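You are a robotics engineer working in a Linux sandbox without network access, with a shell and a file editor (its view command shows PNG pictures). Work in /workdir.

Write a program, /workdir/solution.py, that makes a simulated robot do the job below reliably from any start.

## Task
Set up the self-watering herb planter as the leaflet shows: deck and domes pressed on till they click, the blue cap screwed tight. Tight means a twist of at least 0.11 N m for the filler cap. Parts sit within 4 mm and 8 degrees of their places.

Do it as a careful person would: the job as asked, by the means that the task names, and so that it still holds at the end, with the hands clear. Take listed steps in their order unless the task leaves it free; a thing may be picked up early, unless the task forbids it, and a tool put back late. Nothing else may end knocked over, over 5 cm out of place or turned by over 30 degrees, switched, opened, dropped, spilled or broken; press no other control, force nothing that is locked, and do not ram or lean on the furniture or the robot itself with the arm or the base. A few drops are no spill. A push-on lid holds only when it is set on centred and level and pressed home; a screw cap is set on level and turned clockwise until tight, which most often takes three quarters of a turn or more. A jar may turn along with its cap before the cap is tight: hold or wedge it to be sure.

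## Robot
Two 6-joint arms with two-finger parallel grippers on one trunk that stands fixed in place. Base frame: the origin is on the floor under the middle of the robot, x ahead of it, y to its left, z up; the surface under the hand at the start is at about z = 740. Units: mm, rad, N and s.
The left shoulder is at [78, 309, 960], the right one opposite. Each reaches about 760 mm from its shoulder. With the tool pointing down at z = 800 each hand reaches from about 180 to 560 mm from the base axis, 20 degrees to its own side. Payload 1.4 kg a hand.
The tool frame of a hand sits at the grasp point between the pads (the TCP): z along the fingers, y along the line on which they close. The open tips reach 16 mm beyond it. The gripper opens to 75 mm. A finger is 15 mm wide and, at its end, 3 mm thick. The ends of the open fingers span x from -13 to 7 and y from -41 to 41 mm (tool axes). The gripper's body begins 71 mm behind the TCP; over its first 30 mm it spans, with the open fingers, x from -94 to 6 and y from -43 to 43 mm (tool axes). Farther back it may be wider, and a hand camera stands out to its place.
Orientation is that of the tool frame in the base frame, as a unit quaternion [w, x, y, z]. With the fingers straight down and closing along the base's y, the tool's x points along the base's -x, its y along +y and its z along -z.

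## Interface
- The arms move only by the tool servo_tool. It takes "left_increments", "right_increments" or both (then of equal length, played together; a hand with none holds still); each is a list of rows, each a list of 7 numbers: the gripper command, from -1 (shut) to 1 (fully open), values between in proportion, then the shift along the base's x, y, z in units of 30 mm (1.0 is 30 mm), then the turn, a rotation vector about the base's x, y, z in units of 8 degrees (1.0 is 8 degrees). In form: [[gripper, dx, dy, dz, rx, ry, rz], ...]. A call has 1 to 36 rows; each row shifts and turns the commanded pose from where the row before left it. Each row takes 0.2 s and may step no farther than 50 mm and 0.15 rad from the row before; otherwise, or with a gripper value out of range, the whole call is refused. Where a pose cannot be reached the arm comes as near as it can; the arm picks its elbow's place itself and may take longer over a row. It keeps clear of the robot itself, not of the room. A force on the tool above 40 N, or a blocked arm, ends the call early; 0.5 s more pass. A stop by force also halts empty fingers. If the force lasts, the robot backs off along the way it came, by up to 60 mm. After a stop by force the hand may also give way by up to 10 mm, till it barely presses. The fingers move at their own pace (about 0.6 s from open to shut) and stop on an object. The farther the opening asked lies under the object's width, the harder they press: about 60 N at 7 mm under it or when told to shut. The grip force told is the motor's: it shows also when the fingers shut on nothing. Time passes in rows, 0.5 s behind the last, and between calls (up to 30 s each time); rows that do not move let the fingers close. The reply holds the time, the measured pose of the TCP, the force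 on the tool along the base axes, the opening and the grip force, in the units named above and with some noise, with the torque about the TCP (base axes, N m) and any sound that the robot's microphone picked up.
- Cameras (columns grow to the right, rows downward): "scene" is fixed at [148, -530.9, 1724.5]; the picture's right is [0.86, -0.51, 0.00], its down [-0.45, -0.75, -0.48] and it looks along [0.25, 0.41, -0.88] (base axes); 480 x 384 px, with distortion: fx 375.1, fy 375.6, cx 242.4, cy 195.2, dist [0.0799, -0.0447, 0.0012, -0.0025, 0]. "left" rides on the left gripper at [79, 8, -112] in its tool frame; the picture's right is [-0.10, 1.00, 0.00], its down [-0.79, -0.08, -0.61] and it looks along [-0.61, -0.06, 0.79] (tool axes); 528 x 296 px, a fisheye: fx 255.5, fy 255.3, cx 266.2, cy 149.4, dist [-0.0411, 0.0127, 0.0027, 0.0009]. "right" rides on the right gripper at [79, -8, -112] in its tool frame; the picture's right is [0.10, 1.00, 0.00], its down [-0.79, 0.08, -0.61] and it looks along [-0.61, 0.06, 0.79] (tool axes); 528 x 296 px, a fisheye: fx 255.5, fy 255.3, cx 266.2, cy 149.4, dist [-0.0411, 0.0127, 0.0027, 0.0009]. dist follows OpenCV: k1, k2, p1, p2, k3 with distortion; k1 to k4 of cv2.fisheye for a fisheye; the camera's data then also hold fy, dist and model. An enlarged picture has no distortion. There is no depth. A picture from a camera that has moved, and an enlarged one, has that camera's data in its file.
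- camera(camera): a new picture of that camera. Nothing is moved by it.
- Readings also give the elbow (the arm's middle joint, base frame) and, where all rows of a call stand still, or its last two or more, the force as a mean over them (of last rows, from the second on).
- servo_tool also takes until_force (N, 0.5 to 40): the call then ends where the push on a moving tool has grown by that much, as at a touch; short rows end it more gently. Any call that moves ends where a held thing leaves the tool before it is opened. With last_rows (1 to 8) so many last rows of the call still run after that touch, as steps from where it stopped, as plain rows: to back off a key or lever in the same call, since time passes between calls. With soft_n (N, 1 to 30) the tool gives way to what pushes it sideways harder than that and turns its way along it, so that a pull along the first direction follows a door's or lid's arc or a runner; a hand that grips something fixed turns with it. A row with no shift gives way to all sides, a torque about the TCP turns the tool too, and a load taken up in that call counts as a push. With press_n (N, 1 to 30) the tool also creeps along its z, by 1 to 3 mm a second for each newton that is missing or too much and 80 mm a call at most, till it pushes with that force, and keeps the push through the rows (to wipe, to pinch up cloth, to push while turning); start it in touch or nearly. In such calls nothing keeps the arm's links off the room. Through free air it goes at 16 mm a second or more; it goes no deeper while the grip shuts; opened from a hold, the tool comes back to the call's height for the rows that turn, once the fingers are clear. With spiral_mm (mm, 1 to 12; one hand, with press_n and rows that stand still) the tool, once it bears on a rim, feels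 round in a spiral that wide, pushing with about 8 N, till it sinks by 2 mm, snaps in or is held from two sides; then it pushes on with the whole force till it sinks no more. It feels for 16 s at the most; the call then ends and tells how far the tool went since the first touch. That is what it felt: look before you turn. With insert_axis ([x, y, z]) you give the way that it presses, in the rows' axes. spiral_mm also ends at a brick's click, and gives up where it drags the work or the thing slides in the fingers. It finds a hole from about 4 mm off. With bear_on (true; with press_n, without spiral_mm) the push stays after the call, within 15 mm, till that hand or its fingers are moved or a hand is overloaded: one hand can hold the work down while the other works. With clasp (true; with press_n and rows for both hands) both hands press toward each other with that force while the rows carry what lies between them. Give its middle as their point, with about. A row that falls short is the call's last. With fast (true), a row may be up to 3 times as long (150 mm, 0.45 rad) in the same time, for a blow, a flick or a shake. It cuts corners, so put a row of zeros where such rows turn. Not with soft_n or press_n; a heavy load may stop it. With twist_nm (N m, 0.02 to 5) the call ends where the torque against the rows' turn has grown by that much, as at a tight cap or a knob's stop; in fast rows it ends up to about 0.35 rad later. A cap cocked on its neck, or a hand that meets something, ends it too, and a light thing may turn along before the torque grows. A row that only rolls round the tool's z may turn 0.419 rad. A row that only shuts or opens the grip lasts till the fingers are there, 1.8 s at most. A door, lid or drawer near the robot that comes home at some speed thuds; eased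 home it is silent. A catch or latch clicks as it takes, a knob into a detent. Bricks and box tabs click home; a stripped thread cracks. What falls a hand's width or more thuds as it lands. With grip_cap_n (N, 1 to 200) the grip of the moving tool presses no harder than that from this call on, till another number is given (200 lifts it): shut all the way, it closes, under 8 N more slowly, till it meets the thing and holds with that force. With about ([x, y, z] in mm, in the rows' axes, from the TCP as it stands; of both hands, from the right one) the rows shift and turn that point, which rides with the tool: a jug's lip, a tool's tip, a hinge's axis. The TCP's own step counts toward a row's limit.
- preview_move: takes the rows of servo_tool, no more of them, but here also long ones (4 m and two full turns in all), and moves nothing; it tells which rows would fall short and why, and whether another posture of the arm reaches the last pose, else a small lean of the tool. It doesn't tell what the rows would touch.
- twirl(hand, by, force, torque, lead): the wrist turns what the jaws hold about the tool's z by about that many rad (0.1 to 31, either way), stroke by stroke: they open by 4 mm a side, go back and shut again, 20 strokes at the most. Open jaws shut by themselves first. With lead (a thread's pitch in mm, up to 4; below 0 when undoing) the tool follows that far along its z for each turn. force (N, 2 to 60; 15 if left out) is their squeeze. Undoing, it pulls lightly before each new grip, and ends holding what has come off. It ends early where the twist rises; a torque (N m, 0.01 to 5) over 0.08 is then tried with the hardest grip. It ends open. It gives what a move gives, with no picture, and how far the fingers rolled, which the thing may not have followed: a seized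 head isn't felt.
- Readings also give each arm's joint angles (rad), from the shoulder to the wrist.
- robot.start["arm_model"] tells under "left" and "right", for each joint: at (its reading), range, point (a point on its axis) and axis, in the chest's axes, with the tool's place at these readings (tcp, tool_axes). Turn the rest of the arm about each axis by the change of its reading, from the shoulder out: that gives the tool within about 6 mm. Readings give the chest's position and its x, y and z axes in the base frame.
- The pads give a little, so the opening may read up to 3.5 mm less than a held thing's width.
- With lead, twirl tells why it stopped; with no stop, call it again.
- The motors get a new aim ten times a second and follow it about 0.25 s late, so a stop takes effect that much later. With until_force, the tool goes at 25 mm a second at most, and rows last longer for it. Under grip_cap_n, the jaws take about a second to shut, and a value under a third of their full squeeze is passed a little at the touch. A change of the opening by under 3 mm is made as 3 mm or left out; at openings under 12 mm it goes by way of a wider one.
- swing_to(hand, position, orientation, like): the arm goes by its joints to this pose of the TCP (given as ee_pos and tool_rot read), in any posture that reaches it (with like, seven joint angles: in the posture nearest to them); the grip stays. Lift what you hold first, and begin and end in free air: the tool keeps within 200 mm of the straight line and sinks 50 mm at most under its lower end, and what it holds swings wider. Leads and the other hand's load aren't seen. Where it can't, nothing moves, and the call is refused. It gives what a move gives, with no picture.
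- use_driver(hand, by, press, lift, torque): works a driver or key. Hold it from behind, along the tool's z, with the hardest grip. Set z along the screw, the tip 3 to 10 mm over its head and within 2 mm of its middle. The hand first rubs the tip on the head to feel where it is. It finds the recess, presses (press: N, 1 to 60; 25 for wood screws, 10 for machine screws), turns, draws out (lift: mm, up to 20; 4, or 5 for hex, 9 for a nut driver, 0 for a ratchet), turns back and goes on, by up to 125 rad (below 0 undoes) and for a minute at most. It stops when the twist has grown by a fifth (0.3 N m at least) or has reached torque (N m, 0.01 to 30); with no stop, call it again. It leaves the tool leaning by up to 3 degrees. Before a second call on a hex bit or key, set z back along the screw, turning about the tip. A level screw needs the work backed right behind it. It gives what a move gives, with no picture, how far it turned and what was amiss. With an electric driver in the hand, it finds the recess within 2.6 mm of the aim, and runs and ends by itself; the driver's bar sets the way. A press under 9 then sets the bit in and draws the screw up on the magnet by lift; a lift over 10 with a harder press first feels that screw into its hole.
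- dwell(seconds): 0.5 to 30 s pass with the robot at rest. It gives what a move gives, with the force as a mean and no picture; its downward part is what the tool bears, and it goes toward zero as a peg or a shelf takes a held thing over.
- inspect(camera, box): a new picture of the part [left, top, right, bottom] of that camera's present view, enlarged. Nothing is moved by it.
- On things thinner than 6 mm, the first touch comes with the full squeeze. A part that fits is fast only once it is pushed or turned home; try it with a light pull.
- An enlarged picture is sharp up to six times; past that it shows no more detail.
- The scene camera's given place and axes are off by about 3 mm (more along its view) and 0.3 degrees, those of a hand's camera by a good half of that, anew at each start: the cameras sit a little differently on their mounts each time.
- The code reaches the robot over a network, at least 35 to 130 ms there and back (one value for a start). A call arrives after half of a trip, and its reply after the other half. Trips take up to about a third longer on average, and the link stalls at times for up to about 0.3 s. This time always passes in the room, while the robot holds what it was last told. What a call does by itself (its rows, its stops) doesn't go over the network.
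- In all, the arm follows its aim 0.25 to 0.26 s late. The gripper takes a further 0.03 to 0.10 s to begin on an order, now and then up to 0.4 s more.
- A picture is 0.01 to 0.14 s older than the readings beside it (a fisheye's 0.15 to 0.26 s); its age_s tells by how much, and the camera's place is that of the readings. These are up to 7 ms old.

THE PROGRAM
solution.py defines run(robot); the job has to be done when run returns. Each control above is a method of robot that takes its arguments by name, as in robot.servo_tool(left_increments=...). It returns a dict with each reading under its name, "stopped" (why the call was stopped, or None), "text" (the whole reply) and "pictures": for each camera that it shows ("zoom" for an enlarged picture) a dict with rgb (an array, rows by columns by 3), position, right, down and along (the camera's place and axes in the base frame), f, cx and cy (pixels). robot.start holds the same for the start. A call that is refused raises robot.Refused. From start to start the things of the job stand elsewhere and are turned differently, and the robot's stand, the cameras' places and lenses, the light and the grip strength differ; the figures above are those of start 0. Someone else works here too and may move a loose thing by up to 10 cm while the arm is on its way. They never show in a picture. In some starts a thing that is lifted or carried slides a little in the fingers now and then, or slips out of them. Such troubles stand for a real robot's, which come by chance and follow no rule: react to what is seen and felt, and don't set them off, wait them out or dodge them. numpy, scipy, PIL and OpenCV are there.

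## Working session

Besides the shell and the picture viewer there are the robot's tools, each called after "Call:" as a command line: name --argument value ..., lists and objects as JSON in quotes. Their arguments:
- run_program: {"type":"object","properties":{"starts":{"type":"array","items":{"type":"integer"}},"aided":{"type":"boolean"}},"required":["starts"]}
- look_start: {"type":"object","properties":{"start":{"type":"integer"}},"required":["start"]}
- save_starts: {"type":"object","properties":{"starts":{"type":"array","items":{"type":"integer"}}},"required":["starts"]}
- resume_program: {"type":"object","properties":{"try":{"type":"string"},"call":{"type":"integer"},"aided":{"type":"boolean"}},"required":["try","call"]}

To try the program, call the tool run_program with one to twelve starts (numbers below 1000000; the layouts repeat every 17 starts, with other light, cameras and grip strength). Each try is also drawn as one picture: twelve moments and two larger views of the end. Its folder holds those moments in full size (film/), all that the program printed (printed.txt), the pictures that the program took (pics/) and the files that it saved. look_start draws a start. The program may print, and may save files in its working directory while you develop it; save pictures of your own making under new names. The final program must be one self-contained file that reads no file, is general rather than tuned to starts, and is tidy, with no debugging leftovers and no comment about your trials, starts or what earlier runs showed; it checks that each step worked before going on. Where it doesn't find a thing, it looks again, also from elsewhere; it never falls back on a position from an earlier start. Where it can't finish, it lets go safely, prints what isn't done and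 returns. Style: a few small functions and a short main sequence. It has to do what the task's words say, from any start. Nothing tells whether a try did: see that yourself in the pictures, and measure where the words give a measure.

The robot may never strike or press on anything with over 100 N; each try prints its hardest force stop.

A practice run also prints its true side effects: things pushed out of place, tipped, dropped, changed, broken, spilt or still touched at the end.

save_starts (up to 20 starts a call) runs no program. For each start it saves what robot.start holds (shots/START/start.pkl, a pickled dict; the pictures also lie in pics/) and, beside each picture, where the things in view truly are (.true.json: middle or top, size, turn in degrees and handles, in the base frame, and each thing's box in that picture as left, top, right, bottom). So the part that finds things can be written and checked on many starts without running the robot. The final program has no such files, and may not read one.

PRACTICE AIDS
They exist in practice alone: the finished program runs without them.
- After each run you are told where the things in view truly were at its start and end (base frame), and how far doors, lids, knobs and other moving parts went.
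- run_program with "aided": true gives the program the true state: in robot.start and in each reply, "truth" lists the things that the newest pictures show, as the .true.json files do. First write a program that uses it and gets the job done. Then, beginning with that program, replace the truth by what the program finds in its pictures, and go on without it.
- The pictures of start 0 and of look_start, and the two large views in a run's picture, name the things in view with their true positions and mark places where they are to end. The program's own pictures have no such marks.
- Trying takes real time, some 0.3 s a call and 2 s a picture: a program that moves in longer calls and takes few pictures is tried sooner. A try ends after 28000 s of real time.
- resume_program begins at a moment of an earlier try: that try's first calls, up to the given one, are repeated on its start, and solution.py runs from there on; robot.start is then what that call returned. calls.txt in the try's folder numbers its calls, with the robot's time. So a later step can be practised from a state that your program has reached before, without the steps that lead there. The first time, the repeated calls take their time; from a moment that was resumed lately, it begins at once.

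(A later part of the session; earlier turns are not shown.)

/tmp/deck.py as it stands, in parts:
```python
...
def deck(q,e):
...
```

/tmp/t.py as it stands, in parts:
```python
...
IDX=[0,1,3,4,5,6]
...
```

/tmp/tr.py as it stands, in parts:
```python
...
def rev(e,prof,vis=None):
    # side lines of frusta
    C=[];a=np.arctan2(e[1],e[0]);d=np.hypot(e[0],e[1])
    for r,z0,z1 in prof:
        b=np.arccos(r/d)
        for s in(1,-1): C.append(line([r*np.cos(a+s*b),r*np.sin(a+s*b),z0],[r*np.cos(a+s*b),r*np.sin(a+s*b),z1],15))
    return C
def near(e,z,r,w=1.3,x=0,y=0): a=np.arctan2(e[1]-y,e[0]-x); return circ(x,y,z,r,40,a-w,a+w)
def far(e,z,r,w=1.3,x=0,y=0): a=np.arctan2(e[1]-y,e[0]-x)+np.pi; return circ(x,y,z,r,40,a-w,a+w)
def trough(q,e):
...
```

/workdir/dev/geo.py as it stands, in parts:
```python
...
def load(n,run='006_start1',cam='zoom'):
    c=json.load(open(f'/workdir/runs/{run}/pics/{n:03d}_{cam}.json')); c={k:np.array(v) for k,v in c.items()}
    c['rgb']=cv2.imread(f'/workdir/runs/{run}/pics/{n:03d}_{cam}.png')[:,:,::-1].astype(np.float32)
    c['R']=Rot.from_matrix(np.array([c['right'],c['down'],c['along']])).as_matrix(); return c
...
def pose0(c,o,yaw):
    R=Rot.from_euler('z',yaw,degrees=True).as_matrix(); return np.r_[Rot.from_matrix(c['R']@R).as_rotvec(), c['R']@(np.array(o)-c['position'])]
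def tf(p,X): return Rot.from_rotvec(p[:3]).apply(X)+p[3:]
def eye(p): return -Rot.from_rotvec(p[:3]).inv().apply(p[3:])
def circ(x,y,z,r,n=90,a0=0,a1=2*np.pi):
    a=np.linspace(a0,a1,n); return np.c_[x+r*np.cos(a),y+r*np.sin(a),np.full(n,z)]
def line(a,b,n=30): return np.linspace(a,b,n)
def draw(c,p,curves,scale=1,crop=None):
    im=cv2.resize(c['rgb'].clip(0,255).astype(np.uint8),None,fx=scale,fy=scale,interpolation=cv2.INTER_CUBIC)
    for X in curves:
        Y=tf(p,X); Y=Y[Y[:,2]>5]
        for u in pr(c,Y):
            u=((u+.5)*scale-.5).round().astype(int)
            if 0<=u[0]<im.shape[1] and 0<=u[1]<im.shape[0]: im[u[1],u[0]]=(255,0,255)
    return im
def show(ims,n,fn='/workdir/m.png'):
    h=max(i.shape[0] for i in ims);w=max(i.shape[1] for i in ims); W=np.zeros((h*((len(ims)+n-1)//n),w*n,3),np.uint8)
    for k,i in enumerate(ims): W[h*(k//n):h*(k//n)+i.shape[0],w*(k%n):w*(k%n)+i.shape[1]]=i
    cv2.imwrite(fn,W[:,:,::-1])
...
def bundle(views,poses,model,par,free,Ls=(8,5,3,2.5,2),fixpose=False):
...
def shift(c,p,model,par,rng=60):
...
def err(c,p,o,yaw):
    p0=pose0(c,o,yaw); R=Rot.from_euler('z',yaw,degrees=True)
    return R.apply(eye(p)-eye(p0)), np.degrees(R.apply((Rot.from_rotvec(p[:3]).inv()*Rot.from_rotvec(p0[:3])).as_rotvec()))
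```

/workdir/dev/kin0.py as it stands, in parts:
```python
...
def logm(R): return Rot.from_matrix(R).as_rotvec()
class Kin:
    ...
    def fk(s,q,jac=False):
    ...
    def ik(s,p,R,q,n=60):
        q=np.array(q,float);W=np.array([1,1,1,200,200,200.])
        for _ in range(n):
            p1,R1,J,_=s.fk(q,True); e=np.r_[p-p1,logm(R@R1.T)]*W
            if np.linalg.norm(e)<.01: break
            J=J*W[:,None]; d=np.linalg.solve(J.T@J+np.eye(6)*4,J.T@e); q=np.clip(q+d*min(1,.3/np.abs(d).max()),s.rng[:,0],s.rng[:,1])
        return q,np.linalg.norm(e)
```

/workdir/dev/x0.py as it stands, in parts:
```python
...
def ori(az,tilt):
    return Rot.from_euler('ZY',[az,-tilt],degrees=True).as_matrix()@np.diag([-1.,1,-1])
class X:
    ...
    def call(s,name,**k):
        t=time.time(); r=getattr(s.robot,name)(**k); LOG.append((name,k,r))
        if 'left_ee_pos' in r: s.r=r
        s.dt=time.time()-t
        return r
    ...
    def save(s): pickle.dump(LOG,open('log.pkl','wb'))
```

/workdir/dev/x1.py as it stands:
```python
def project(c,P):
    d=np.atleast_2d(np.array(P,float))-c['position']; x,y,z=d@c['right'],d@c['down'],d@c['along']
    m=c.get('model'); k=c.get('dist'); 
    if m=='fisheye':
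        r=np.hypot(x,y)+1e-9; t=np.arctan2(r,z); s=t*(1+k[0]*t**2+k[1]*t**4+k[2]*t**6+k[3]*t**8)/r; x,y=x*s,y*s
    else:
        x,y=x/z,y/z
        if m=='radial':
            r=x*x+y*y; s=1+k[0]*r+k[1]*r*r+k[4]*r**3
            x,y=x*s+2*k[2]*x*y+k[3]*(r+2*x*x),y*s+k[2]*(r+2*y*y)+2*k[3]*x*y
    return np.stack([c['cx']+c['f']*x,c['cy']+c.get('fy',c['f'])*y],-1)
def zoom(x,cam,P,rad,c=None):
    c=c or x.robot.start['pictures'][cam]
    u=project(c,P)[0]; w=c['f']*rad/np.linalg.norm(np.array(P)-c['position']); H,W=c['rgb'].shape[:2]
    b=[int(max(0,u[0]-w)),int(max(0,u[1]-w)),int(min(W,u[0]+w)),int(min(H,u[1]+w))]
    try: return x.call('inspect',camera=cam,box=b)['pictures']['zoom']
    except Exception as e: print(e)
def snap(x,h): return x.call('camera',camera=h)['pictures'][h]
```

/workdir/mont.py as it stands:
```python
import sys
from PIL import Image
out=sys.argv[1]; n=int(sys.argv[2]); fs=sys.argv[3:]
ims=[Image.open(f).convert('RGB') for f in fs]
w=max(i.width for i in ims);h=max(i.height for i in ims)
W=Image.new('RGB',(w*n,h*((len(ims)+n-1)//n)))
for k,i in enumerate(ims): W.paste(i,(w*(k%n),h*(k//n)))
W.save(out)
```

View /workdir/m.png

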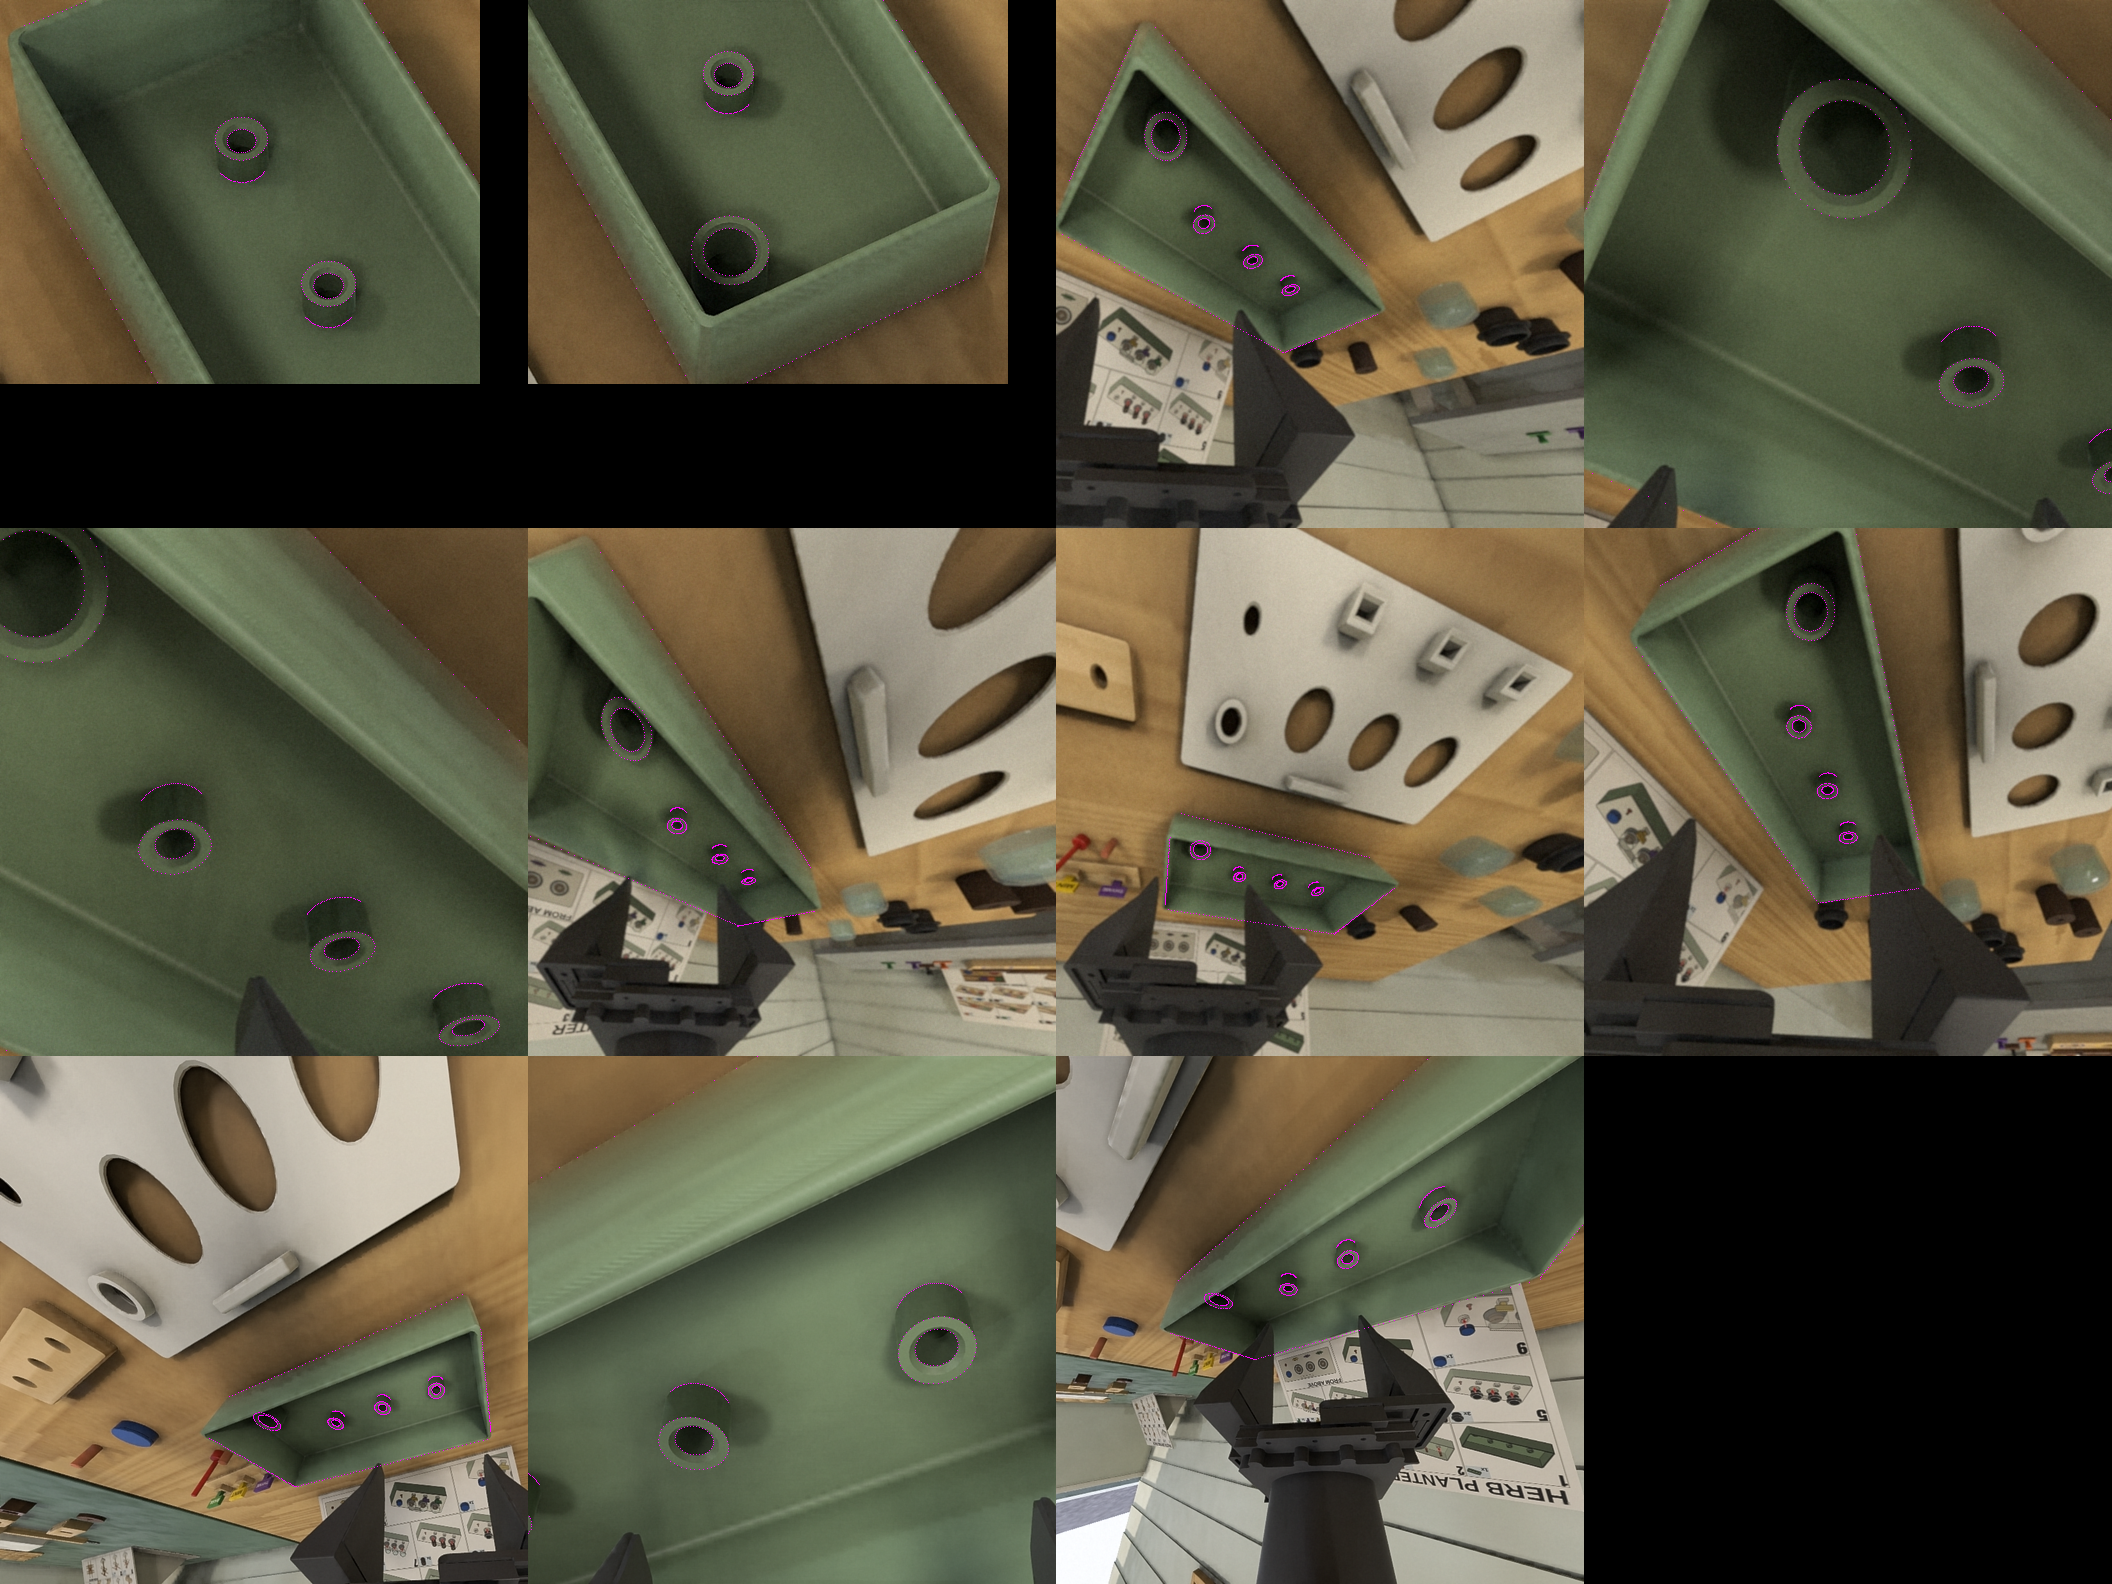

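```bash
cd /workdir; cat > /tmp/tr2.py <<'E'
import sys; sys.path.insert(0,'/workdir/dev'); sys.path.insert(0,'/tmp')
from tr import *
def trough2(q,e):
    C=[]
    for ax,h,l in((1,60,150),(0,150,60)):
      for s in (1,-1):
        def L(off,z):
            a=np.zeros(3);a[ax]=s*off;a[1-ax]=-l+6;a[2]=z;c=a.copy();c[1-ax]=l-6; return line(a,c,60)
        C.append(L(h-q['b0'],q['z0']) if e[ax]*s>h else L(h-q['b'],q['z1']))
    return C+trough(q,e)[4:]
par,P=pickle.load(open('/tmp/tr.pkl','rb'))
P=[np.r_[p[:3],tf(p,np.array([[1.5,-1.6,-2.2]]))[0]] for p in P]
par.update(b=.4,b0=.4,z0=.4,z1=64.6,hx=-100,pitch=70,hy=8,h=17,fl=3,fx=110,fy=-28,fh=25)
ids=[1,3,4,51,56,57,61,66,70,105,109,114]; V=[load(i) for i in ids]; o=[530,33,740]
par,P=bundle(V,P,trough2,par,'b b0 z0 z1 h ro ri cd fh fo fi'.split(),Ls=(5,4,3,2.5,2))
for i,c,p in zip(ids,V,P): print(i,*err(c,p,o,-93))
def cup(q,e):
    return [near(e,0,q['r0']),circ(0,0,q['zf'],25,90,*(np.arctan2(e[1],e[0])+np.array([-2,2]))),near(e,43,q['ri']),far(e,43,q['rt']),near(e,q['zf'],q['rc'])]+rev(e,[(q['rb'],4,10)])
par=dict(r0=19.5,zf=31,ri=17.5,rt=19.5,rc=21,rb=20)
V=[load(i) for i in (76,81)];o=[395,496,740]
P=[shift(c,pose0(c,o,0),cup,par) for c in V]
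par,P=bundle(V,P,cup,par,list(par),Ls=(12,8,6,4,3,2.5,2))
for c,p in zip(V,P): print(*err(c,p,o,0))
I=[draw(c,p,cup(par,eye(p)))[30:460,100:480] for c,p in zip(V,P)]
def one(n,o,f,par,free,cr):
    V=[load(i) for i in n]; P=[shift(c,pose0(c,o,0),f,par) for c in V]
    par,P=bundle(V,P,f,par,free,Ls=(12,8,6,4,3,2.5,2)); print(*err(V[0],P[0],o,0)); I.append(draw(V[0],P[0],f(par,eye(P[0])))[cr[0]:cr[0]+430,cr[1]:cr[1]+380])
one([90],[305,407,740],lambda q,e:[near(e,0,q['r0']),circ(0,0,47,q['r1'])]+rev(e,[(16,3,44)]),dict(r0=16,r1=16),['r0','r1'],(30,100))
one([85],[448,312,740],lambda q,e:[near(e,0,24),near(e,0,q['ri']),far(e,q['z'],q['r'],.8)]+rev(e,[(24,3,34)]),dict(ri=21,z=43,r=21),['ri','r'],(60,80))
one([16],[439,-386,740],lambda q,e:[near(e,0,q['r0']),far(e,40,q['r1'])]+rev(e,[(5,3,37)]),dict(r0=4.5,r1=4.5),[],(30,80))
one([25],[521,-238,740],lambda q,e:[near(e,0,8.5),far(e,82,2.7),far(e,q['h'],8.5,1)]+rev(e,[(9,3,12),(q['r'],35,78)]),dict(h=16,r=3),['h','r'],(30,80))
show([cv2.convertScaleAbs(i,alpha=1.3) for i in I],3)
E
time python3 /tmp/tr2.py
```

```text
med 0.2472482070821973 {'b': 0.23, 'b0': -0.26, 'hx': -100.0, 'pitch': 70.0, 'hy': 8.0, 'h': 16.88, 'ro': 9.54, 'ri': 5.23, 'cd': 1.49, 'fl': 3.0, 'fx': 110.0, 'fy': -28.0, 'fh': 25.01, 'fo': 14.04, 'fi': 9.61, 'z0': 2.73, 'z1': 61.06}
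1 [ 5.1   4.22 -0.02] [-0.27  0.1   0.13]
3 [-2.65  3.43 -2.99] [-0.22 -0.35  0.14]
4 [ 2.18  2.99 -4.08] [-0.15 -0.12  0.18]
51 [-2.63  0.03 -1.47] [ 0.61 -1.54  2.06]
56 [-1.61 -0.79 -1.48] [ 0.78 -1.15  2.12]
57 [-1.85 -0.83 -2.04] [ 0.78 -1.31  2.19]
61 [-1.16 -2.36 -2.21] [ 0.33 -1.43  1.72]
66 [-2.46  3.1  -0.13] [ 0.54 -0.74  1.73]
70 [-1.8  -1.48 -1.2 ] [ 0.66 -1.85  1.53]
105 [-3.34 -1.94 -4.89] [-1.02  0.23  2.06]
109 [-1.8   0.26 -4.25] [-0.66  0.91  2.48]
114 [-2.41  0.71 -5.84] [-0.71  1.19  1.84]
med 0.2616627116272225 {'r0': 18.36, 'zf': 31.06, 'ri': 17.12, 'rt': 19.26, 'rc': 20.02, 'rb': 19.11}
[ 0.11  0.69 -1.85] [-1.86 -0.73 -0.35]
[-2.45 -6.01 -2.02] [-1.52 -1.38  8.79]
med 0.2526493715438685 {'r0': 15.24, 'r1': 15.94}
[0.78 9.44 1.92] [-1.3   0.25 -7.96]
med 0.2273328448738265 {'ri': 24.0, 'z': 43.0, 'r': 16.99}
[36.1  86.67  1.04] [ -1.29   1.4  -37.53]
med 0.4582232255101413 {'r0': 4.5, 'r1': 4.5}
[ -0.74 -25.78   4.96] [ 0.53 -1.67  9.75]
med 0.29702219216067627 {'h': 16.69, 'r': 3.02}
[-27.42   5.92  -4.65] [ 0.63 -6.9  -1.45]/tmp/tr.py:7: RuntimeWarning: invalid value encountered in arccos
  b=np.arccos(r/d)

real	0m33.266s
user	0m40.974s
sys	0m0.127s
```

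View /workdir/m.png

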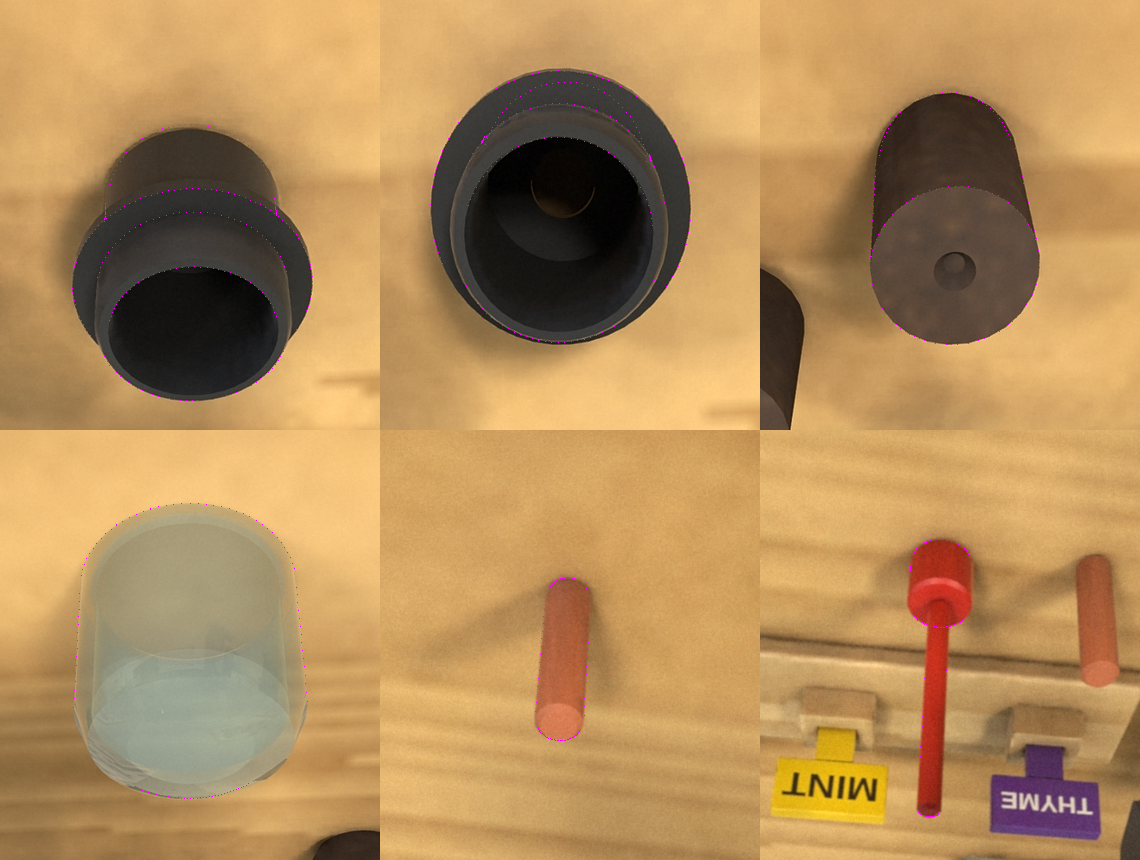

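```bash
cd /workdir; cat > /tmp/f.py <<'E'
import sys; sys.path.insert(0,'/workdir/dev'); sys.path.insert(0,'/tmp')
from tr import *
pd,PD=pickle.load(open('/tmp/deck.pkl','rb')); ids=[2,5,6,7,38,42,47,95,99,100]
def box(x0,x1,y0,y1,z0,z1):
    C=[]
    for y in(y0,y1):
        for z in(z0,z1): C.append(line([x0,y,z],[x1,y,z],60))
        for x in(x0,x1): C.append(line([x,y,z0],[x,y,z1],30))
    for x in(x0,x1):
        for z in(z0,z1): C.append(line([x,y0,z],[x,y1,z],12))
    return C
I=[]
F=box(-27,39,44,52,12,34)
I.append(draw(load(100),PD[9],F,1.3)[280:500,120:520]); I.append(draw(load(6),PD[2],F,1.3)[20:280,330:600]); I.append(draw(load(95),PD[7],F,3)[800:1060,800:1200]);I.append(draw(load(47),PD[6],F,3)[660:950,330:600])
def one(n,o,yaw,f,par,free,cr,Ls=(12,8,6,4,3,2.5,2),s=1):
    V=[load(i) for i in n]; P=[shift(c,pose0(c,o,yaw),f,par) for c in V]
    par,P=bundle(V,P,f,par,free,Ls=Ls)
    for c,p in zip(V,P): print(*err(c,p,o,yaw))
    I.append(draw(V[0],P[0],f(par,eye(P[0])),s)[cr[0]:cr[0]+300,cr[1]:cr[1]+400])
def mk(q,e):
    C=[]
    for x in(-70,0,70):
        C+=[line([x-17,-2.5,q['z']],[x+17,-2.5,q['z']]),line([x-17,2.5,52],[x+17,2.5,52]),line([x-17,-2.5,52],[x+17,-2.5,52])]
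        for s in(1,-1): C+=[line([x+18*s,-2.5*s*np.sign(e[0]-x)*-1,q['z']+1],[x+18*s,-2.5*s*np.sign(e[0]-x)*-1,51],15),line([x+q['w']*s,-2.5,22],[x+q['w']*s,-2.5,29],8)]
    return C
one([30,25],[579,-266,740],-89,mk,dict(z=33,w=6),['z','w'],(160,130),s=1.5)
c=load(21); I.append(cv2.resize(c['rgb'][270:430,180:360].astype(np.uint8),None,fx=1.8,fy=1.8)); print({k:v for k,v in c.items() if k not in('rgb','R')})
show(I,3)
# cap: rays
for n,us in ((21,[(204,368),(335,368),(269,292),(269,414),(269,347)]),):
    for u,v in us:
        d=c['along']+c['right']*(u-c['cx'])/c['f']+c['down']*(v-c['cy'])/c['f']; d=Rot.from_rotvec(np.radians([.6,-1.3,1.5])).apply(d)
        print([c['position']+d*(z-c['position'][2])/d[2] for z in(740,754)])
E
time python3 /tmp/f.py
```

```text
med 0.2524037446169321 {'z': 32.5, 'w': 6.42}
[-0.65  7.01 10.5 ] [-1.15  0.84 -0.15]
[ 1.8   5.71 14.74] [-0.31  1.14  0.14]
{'position': array([ 275.4, -297.1,  853.9]), 'right': array([-0.09,  1.  , -0.03]), 'down': array([0.38, 0.07, 0.92]), 'along': array([ 0.92,  0.07, -0.38]), 'f': array(760.4), 'cx': array(279.6), 'cy': array(507.3), 'age_s': array(0.19)}
[array([ 464.28, -298.74,  740.  ]), array([ 441.06, -298.54,  754.  ])]
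[array([ 458.38, -262.09,  740.  ]), array([ 435.89, -266.4 ,  754.  ])]
[array([ 427.03, -284.17,  740.  ]), array([ 408.4 , -285.76,  754.  ])]
[array([ 488.67, -277.55,  740.  ]), array([ 462.46, -279.95,  754.  ])]
[array([ 450.71, -281.62,  740.  ]), array([ 429.16, -283.53,  754.  ])]
real	0m2.853s
user	0m2.940s
sys	0m0.084s
```

View /workdir/m.png

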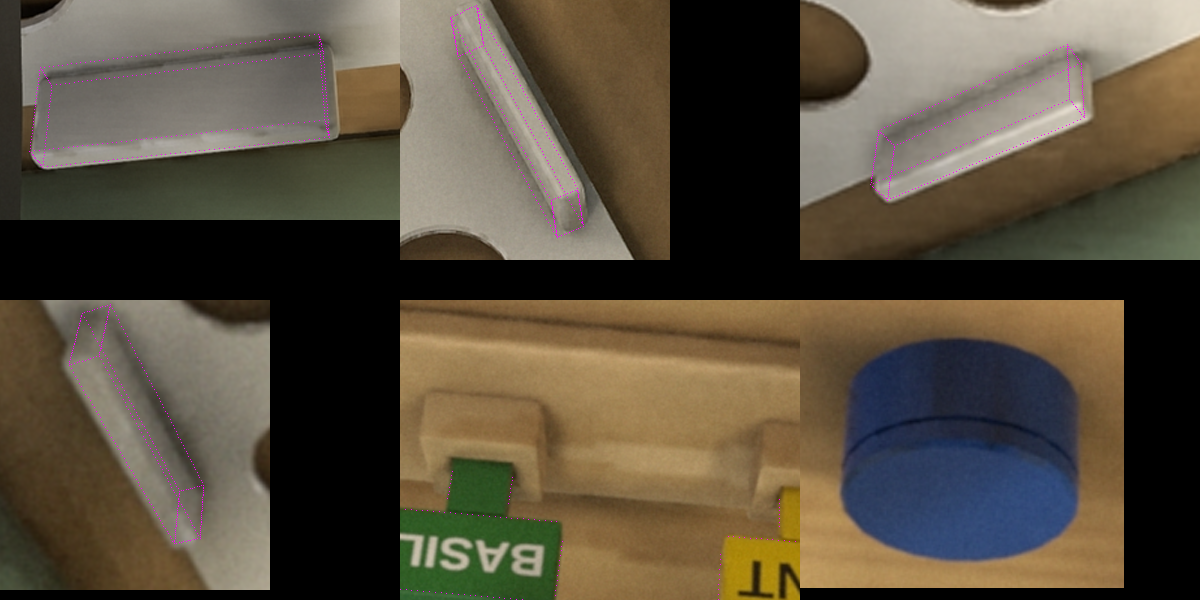

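```bash
cd /workdir; cat > dev/x2.py <<'E'
def quat(R):
    x,y,z,w=Rot.from_matrix(R).as_quat(); return [float(w),float(x),float(y),float(z)]
class A:
    def __init__(s,x,h): s.x=x;s.h=h;s.K=Kin(x.robot.start,h);s.qc=s.K.q0.copy()
    def swing(s,p,R):
        s.x.call('swing_to',hand=s.h,position=list(map(float,p)),orientation=quat(R)); s.qc=s.K.ik(np.array(p),R,s.qc)[0]
    def goq(s,q,g=1,rest=2,n=1,**k):
        p0,R0=s.K.fk(s.qc);p1,R1=s.K.fk(q)
        n=int(max(n,np.ceil(np.linalg.norm(p1-p0)/30),np.ceil(np.linalg.norm(logm(R1@R0.T))/.1)))
        rows=[]
        for i in range(1,n+1):
            p,R=s.K.fk(s.qc+(q-s.qc)*i/n); rows.append([g,*((p-p0)/30),*np.degrees(logm(R@R0.T))/8]);p0,R0=p,R
        r=s.x.rows(s.h,rows+[[g,0,0,0,0,0,0]]*rest,**k); s.qc=q.copy(); r['qc']=q.copy(); r['h']=s.h; return r
E
cat dev/x0.py dev/kin0.py dev/x1.py dev/x2.py - > solution.py <<'E'
def run(robot):
    x=X(robot); rng=np.random.default_rng(1)
    T=np.array([t for t in robot.start['truth'] if t['name']=='planter trough'][0]['centre'])
    arms={h:A(x,h) for h in('left','right')}
    arms['left'].swing([300,380,980],ori(0,0)); arms['right'].swing([300,-380,980],ori(0,0))
    for h,sg in(('right',-1),('left',1)):
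        a=arms[h]; k=0
        while k<14:
            p=T+[rng.uniform(-120,0),sg*rng.uniform(0,130),rng.uniform(100,150)]
            q,e=a.K.ik(p,ori(-sg*rng.uniform(-15,65),rng.uniform(0,35)),a.qc)
            if e>.1 or q[2]<.5: continue
            k+=1; a.goq(q); snap(x,h)
            if k%5==0:
                for j in range(6): a.goq(q+rng.choice([-1,1],6)*[.02,.025,.025,.05,.05,.05],n=3,rest=1)
                snap(x,h)
        a.goq(a.K.ik(np.array([300,sg*380,980.]),ori(0,0),a.qc)[0])
    if T[0]==530:
        l,r=arms['left'],arms['right']
        r.goq(r.K.ik(np.array([400,-80,900.]),ori(0,0),r.qc)[0])
        l.goq(l.K.ik(np.array([400,100,950.]),ori(-80,45),l.qc)[0]); c=snap(x,'left'); zoom(x,'left',[400,-80,950],150,c); zoom(x,'left',[400,-80,920],60,c)
        r.goq(r.K.ik(np.array([400,-80,900.]),ori(90,0),r.qc)[0],g=-.2);zoom(x,'left',[400,-80,950],150,c); zoom(x,'left',[400,-80,920],60,c)
        snap(x,'right'); r.goq(r.qc,g=-1); snap(x,'right')
    x.save()
E
```

```text
(no output)
```

Call:
run_program --starts '[1,2,22]' --aided true

```text
start 1: the program ran to its end; ended at 123 s after 99 calls; force stops 0; side effects: none; picture: runs/007_start1/film.png
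truly, at the start (base frame, mm): planter trough middle [530.0, 33.0, 772.0], turned -93.0 degrees; clay wick middle [516.0, -196.0, 760.0], turned -121.0 degrees; plant cup middle [619.0, 278.0, 761.0], turned 77.0 degrees; peat pellet middle [341.0, 355.0, 763.0], turned -180.0 degrees; basil marker middle [580.0, -336.0, 770.0], turned -89.0 degrees; clay wick middle [439.0, -386.0, 760.0], turned 3.0 degrees; plant cup middle [421.0, 418.0, 761.0], turned 26.0 degrees; peat pellet middle [573.0, 365.0, 763.0], turned -106.0 degrees; thyme marker middle [577.0, -196.0, 770.0], turned -89.0 degrees; clay wick middle [766.0, -260.0, 760.0], turned 152.0 degrees; plant cup middle [395.0, 496.0, 761.0], turned -178.0 degrees; peat pellet middle [305.0, 407.0, 763.0], turned 85.0 degrees; mint marker middle [579.0, -266.0, 770.0], turned -89.0 degrees; level float middle [521.0, -238.0, 781.0], turned -77.0 degrees; planter deck middle [358.0, 45.0, 757.0], turned -93.0 degrees; seed dome middle [448.0, 312.0, 762.0], turned 58.0 degrees
truly, at the end (base frame, mm): planter trough middle [530.0, 33.0, 772.0], turned -93.0 degrees; clay wick middle [516.0, -196.0, 760.0], turned -121.0 degrees; plant cup middle [619.0, 278.0, 761.0], turned 77.0 degrees; peat pellet middle [341.0, 355.0, 763.0], turned -180.0 degrees; basil marker middle [580.0, -336.0, 770.0], turned -89.0 degrees; clay wick middle [439.0, -386.0, 760.0], turned 3.0 degrees; plant cup middle [421.0, 418.0, 761.0], turned 26.0 degrees; peat pellet middle [573.0, 365.0, 763.0], turned -106.0 degrees; thyme marker middle [577.0, -196.0, 770.0], turned -89.0 degrees; clay wick middle [766.0, -260.0, 760.0], turned 152.0 degrees; plant cup middle [395.0, 496.0, 761.0], turned -178.0 degrees; peat pellet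 middle [305.0, 407.0, 763.0], turned 85.0 degrees; mint marker middle [579.0, -266.0, 770.0], turned -89.0 degrees; level float middle [521.0, -238.0, 781.0], turned -77.0 degrees; planter deck middle [358.0, 45.0, 757.0], turned -93.0 degrees; seed dome middle [448.0, 312.0, 762.0], turned 58.0 degrees

start 2: the program ran to its end; ended at 114 s after 88 calls; force stops 0; side effects: none; picture: runs/007_start2/film.png
truly, at the start (base frame, mm): planter trough middle [548.0, 124.0, 772.0], turned 87.0 degrees; clay wick middle [479.0, -257.0, 760.0], turned 121.0 degrees; plant cup middle [484.0, 482.0, 761.0], turned -152.0 degrees; peat pellet middle [527.0, 385.0, 763.0], turned -93.0 degrees; basil marker middle [567.0, -225.0, 770.0], turned -84.0 degrees; clay wick middle [544.0, -325.0, 760.0], turned 133.0 degrees; plant cup middle [572.0, 662.0, 761.0], turned 76.0 degrees; peat pellet middle [617.0, 328.0, 763.0], turned 151.0 degrees; thyme marker middle [552.0, -86.0, 770.0], turned -84.0 degrees; clay wick middle [288.0, -262.0, 760.0], turned 15.0 degrees; plant cup middle [382.0, 662.0, 761.0], turned 104.0 degrees; peat pellet middle [636.0, 563.0, 763.0], turned -49.0 degrees; mint marker middle [559.0, -155.0, 770.0], turned -84.0 degrees; level float middle [457.0, -74.0, 781.0], turned -70.0 degrees; planter deck middle [352.0, 128.0, 757.0], turned -94.0 degrees; seed dome middle [304.0, 515.0, 762.0], turned -33.0 degrees
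truly, at the end (base frame, mm): planter trough middle [548.0, 124.0, 772.0], turned 87.0 degrees; clay wick middle [479.0, -257.0, 760.0], turned 121.0 degrees; plant cup middle [484.0, 482.0, 761.0], turned -152.0 degrees; peat pellet middle [527.0, 385.0, 763.0], turned -93.0 degrees; basil marker middle [567.0, -225.0, 770.0], turned -84.0 degrees; clay wick middle [544.0, -325.0, 760.0], turned 133.0 degrees; plant cup middle [572.0, 662.0, 761.0], turned 76.0 degrees; peat pellet middle [617.0, 328.0, 763.0], turned 151.0 degrees; thyme marker middle [552.0, -86.0, 770.0], turned -84.0 degrees; clay wick middle [288.0, -262.0, 760.0], turned 15.0 degrees; plant cup middle [382.0, 662.0, 761.0], turned 104.0 degrees; peat pellet middle [636.0, 563.0, 763.0], turned -49.0 degrees; mint marker middle [559.0, -155.0, 770.0], turned -84.0 degrees; level float middle [457.0, -74.0, 781.0], turned -70.0 degrees; planter deck middle [352.0, 128.0, 757.0], turned -94.0 degrees; seed dome middle [304.0, 515.0, 762.0], turned -33.0 degrees

start 22: the program ran to its end; ended at 112 s after 88 calls; force stops 0; side effects: none; picture: runs/007_start22/film.png
truly, at the start (base frame, mm): planter trough middle [572.0, -6.0, 772.0], turned -98.0 degrees; clay wick middle [689.0, -443.0, 760.0], turned 131.0 degrees; plant cup middle [308.0, 403.0, 761.0], turned -70.0 degrees; peat pellet middle [617.0, 429.0, 763.0], turned 0.0 degrees; basil marker middle [575.0, -353.0, 770.0], turned -94.0 degrees; clay wick middle [417.0, -219.0, 760.0], turned -70.0 degrees; plant cup middle [534.0, 469.0, 761.0], turned -40.0 degrees; peat pellet middle [352.0, 245.0, 763.0], turned 31.0 degrees; thyme marker middle [585.0, -214.0, 770.0], turned -94.0 degrees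; clay wick middle [452.0, -3.0, 760.0], turned 157.0 degrees; plant cup middle [458.0, 198.0, 761.0], turned 162.0 degrees; peat pellet middle [468.0, 293.0, 763.0], turned 133.0 degrees; mint marker middle [580.0, -284.0, 770.0], turned -94.0 degrees; level float middle [454.0, -145.0, 781.0], turned -70.0 degrees; planter deck middle [347.0, -21.0, 757.0], turned -96.0 degrees; seed dome middle [549.0, 223.0, 762.0], turned -2.0 degrees
truly, at the end (base frame, mm): planter trough middle [572.0, -6.0, 772.0], turned -98.0 degrees; clay wick middle [689.0, -443.0, 760.0], turned 131.0 degrees; plant cup middle [308.0, 403.0, 761.0], turned -70.0 degrees; peat pellet middle [617.0, 429.0, 763.0], turned 0.0 degrees; basil marker middle [575.0, -353.0, 770.0], turned -94.0 degrees; clay wick middle [417.0, -219.0, 760.0], turned -70.0 degrees; plant cup middle [534.0, 469.0, 761.0], turned -40.0 degrees; peat pellet middle [352.0, 245.0, 763.0], turned 31.0 degrees; thyme marker middle [585.0, -214.0, 770.0], turned -94.0 degrees; clay wick middle [452.0, -3.0, 760.0], turned 157.0 degrees; plant cup middle [458.0, 198.0, 761.0], turned 162.0 degrees; peat pellet middle [468.0, 293.0, 763.0], turned 133.0 degrees; mint marker middle [580.0, -284.0, 770.0], turned -94.0 degrees; level float middle [454.0, -145.0, 781.0], turned -70.0 degrees; planter deck middle [347.0, -21.0, 757.0], turned -96.0 degrees; seed dome middle [549.0, 223.0, 762.0], turned -2.0 degrees
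```

```bash
cd /workdir; cat dev/x0.py dev/kin0.py - > /tmp/t.py <<'E'
for s in (1,2,22):
    L=pickle.load(open(f'runs/007_start{s}/log.pkl','rb'))
    for h in('right','left'):
        D=[];prev=None
        for n,k,r in L:
            if r.get('h')==h:
                q=np.array(r[h+'_joint angles'])[IDX]
                if prev is not None: D.append(np.r_[q-prev,r['qc']-q,q])
                prev=q
        D=np.array(D); out=''
        for j in range(6):
            p=D[D[:,j]>.01,6+j]*1000;m=D[D[:,j]<-.01,6+j]*1000
            out+=f" J{j+1} +{p.mean():.0f}({p.std():.0f}) {m.mean():.0f}({m.std():.0f})"
        print(s,h,out)
        if s==1 and h=='right': print(np.c_[D[:,1:4]*1000,D[:,7:10]*1000,D[:,13:16]*100].round().astype(int).tolist())
E
python3 /tmp/t.py; python3 mont.py m.png 4 runs/007_start1/pics/*zoom.png
```

```text
1 right  J1 +6(3) -5(2) J2 +28(5) -30(8) J3 +13(8) -25(10) J4 +16(6) -15(8) J5 +14(1) -12(6) J6 +17(2) -17(3)
[[267, -537, 382, 35, -40, 24, 104, 59, 148], [-264, 592, -762, -39, 25, -25, 77, 118, 72], [-73, 169, -82, -38, 16, -15, 70, 135, 63], [145, -443, 368, 27, -21, 11, 84, 91, 100], [31, -39, -14, 21, -7, -25, 88, 87, 99], [-2, 0, -9, -27, -7, -16, 87, 87, 98], [2, -5, 77, 21, -2, 7, 88, 86, 106], [0, 24, 3, 21, 24, 4, 88, 89, 106], [2, -15, -75, 19, -11, -21, 88, 87, 98], [0, 14, 70, 19, 25, 9, 88, 89, 105], [-26, 225, -338, -27, 2, -12, 85, 111, 72], [120, -381, 424, 32, -26, 16, 97, 73, 114], [-225, 473, -276, -25, 13, -15, 75, 120, 86], [-131, 306, -354, -39, 20, -22, 62, 151, 51], [-68, 134, -84, -34, 17, -17, 55, 164, 43], [-2, 4, 16, -7, -12, 17, 55, 165, 44], [-31, 29, 0, -26, 9, 17, 52, 168, 44], [2, -14, -72, 22, -27, -11, 52, 166, 37], [0, -3, -2, -28, -24, -9, 52, 166, 37], [1, 22, -3, 21, 4, -6, 52, 168, 36], [-3, 2, 0, -26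, 2, -6, 52, 168, 36], [0, -87, 303, -24, -23, 14, 52, 160, 67], [201, -473, 419, 32, -39, 26, 72, 112, 109], [289, -552, 381, 28, -25, 15, 100, 57, 147], [-275, 599, -538, -32, 7, -12, 73, 117, 93], [-631, 559, 372, -13, 5, 18, 10, 173, 130], [583, -510, -56, 23, -32, 2, 68, 122, 125], [-7, 51, -28, -24, 7, -6, 68, 127, 122], [0, 0, 0, -24, 7, -6, 68, 127, 122]]
1 left  J1 +4(2) -4(3) J2 +26(4) -28(4) J3 +12(5) -22(6) J4 +16(5) -13(6) J5 +17(3) -16(4) J6 +16(2) -17(3)
2 right  J1 +4(2) -3(3) J2 +26(9) -21(11) J3 +3(12) -18(14) J4 +16(9) -11(11) J5 +17(1) -12(3) J6 +13(2) -13(3)
2 left  J1 +5(1) -7(2) J2 +28(6) -27(4) J3 +12(3) -20(11) J4 +14(5) -14(6) J5 +17(3) -15(2) J6 +16(2) -13(3)
22 right  J1 +3(2) -7(3) J2 +20(6) -34(10) J3 +16(8) -13(8) J4 +15(5) -21(5) J5 +14(2) -16(3) J6 +15(2) -18(2)
22 left  J1 +7(3) -8(3) J2 +25(4) -31(4) J3 +14(2) -20(10) J4 +15(4) -13(3) J5 +18(2) -15(2) J6 +15(3) -16(3)
```

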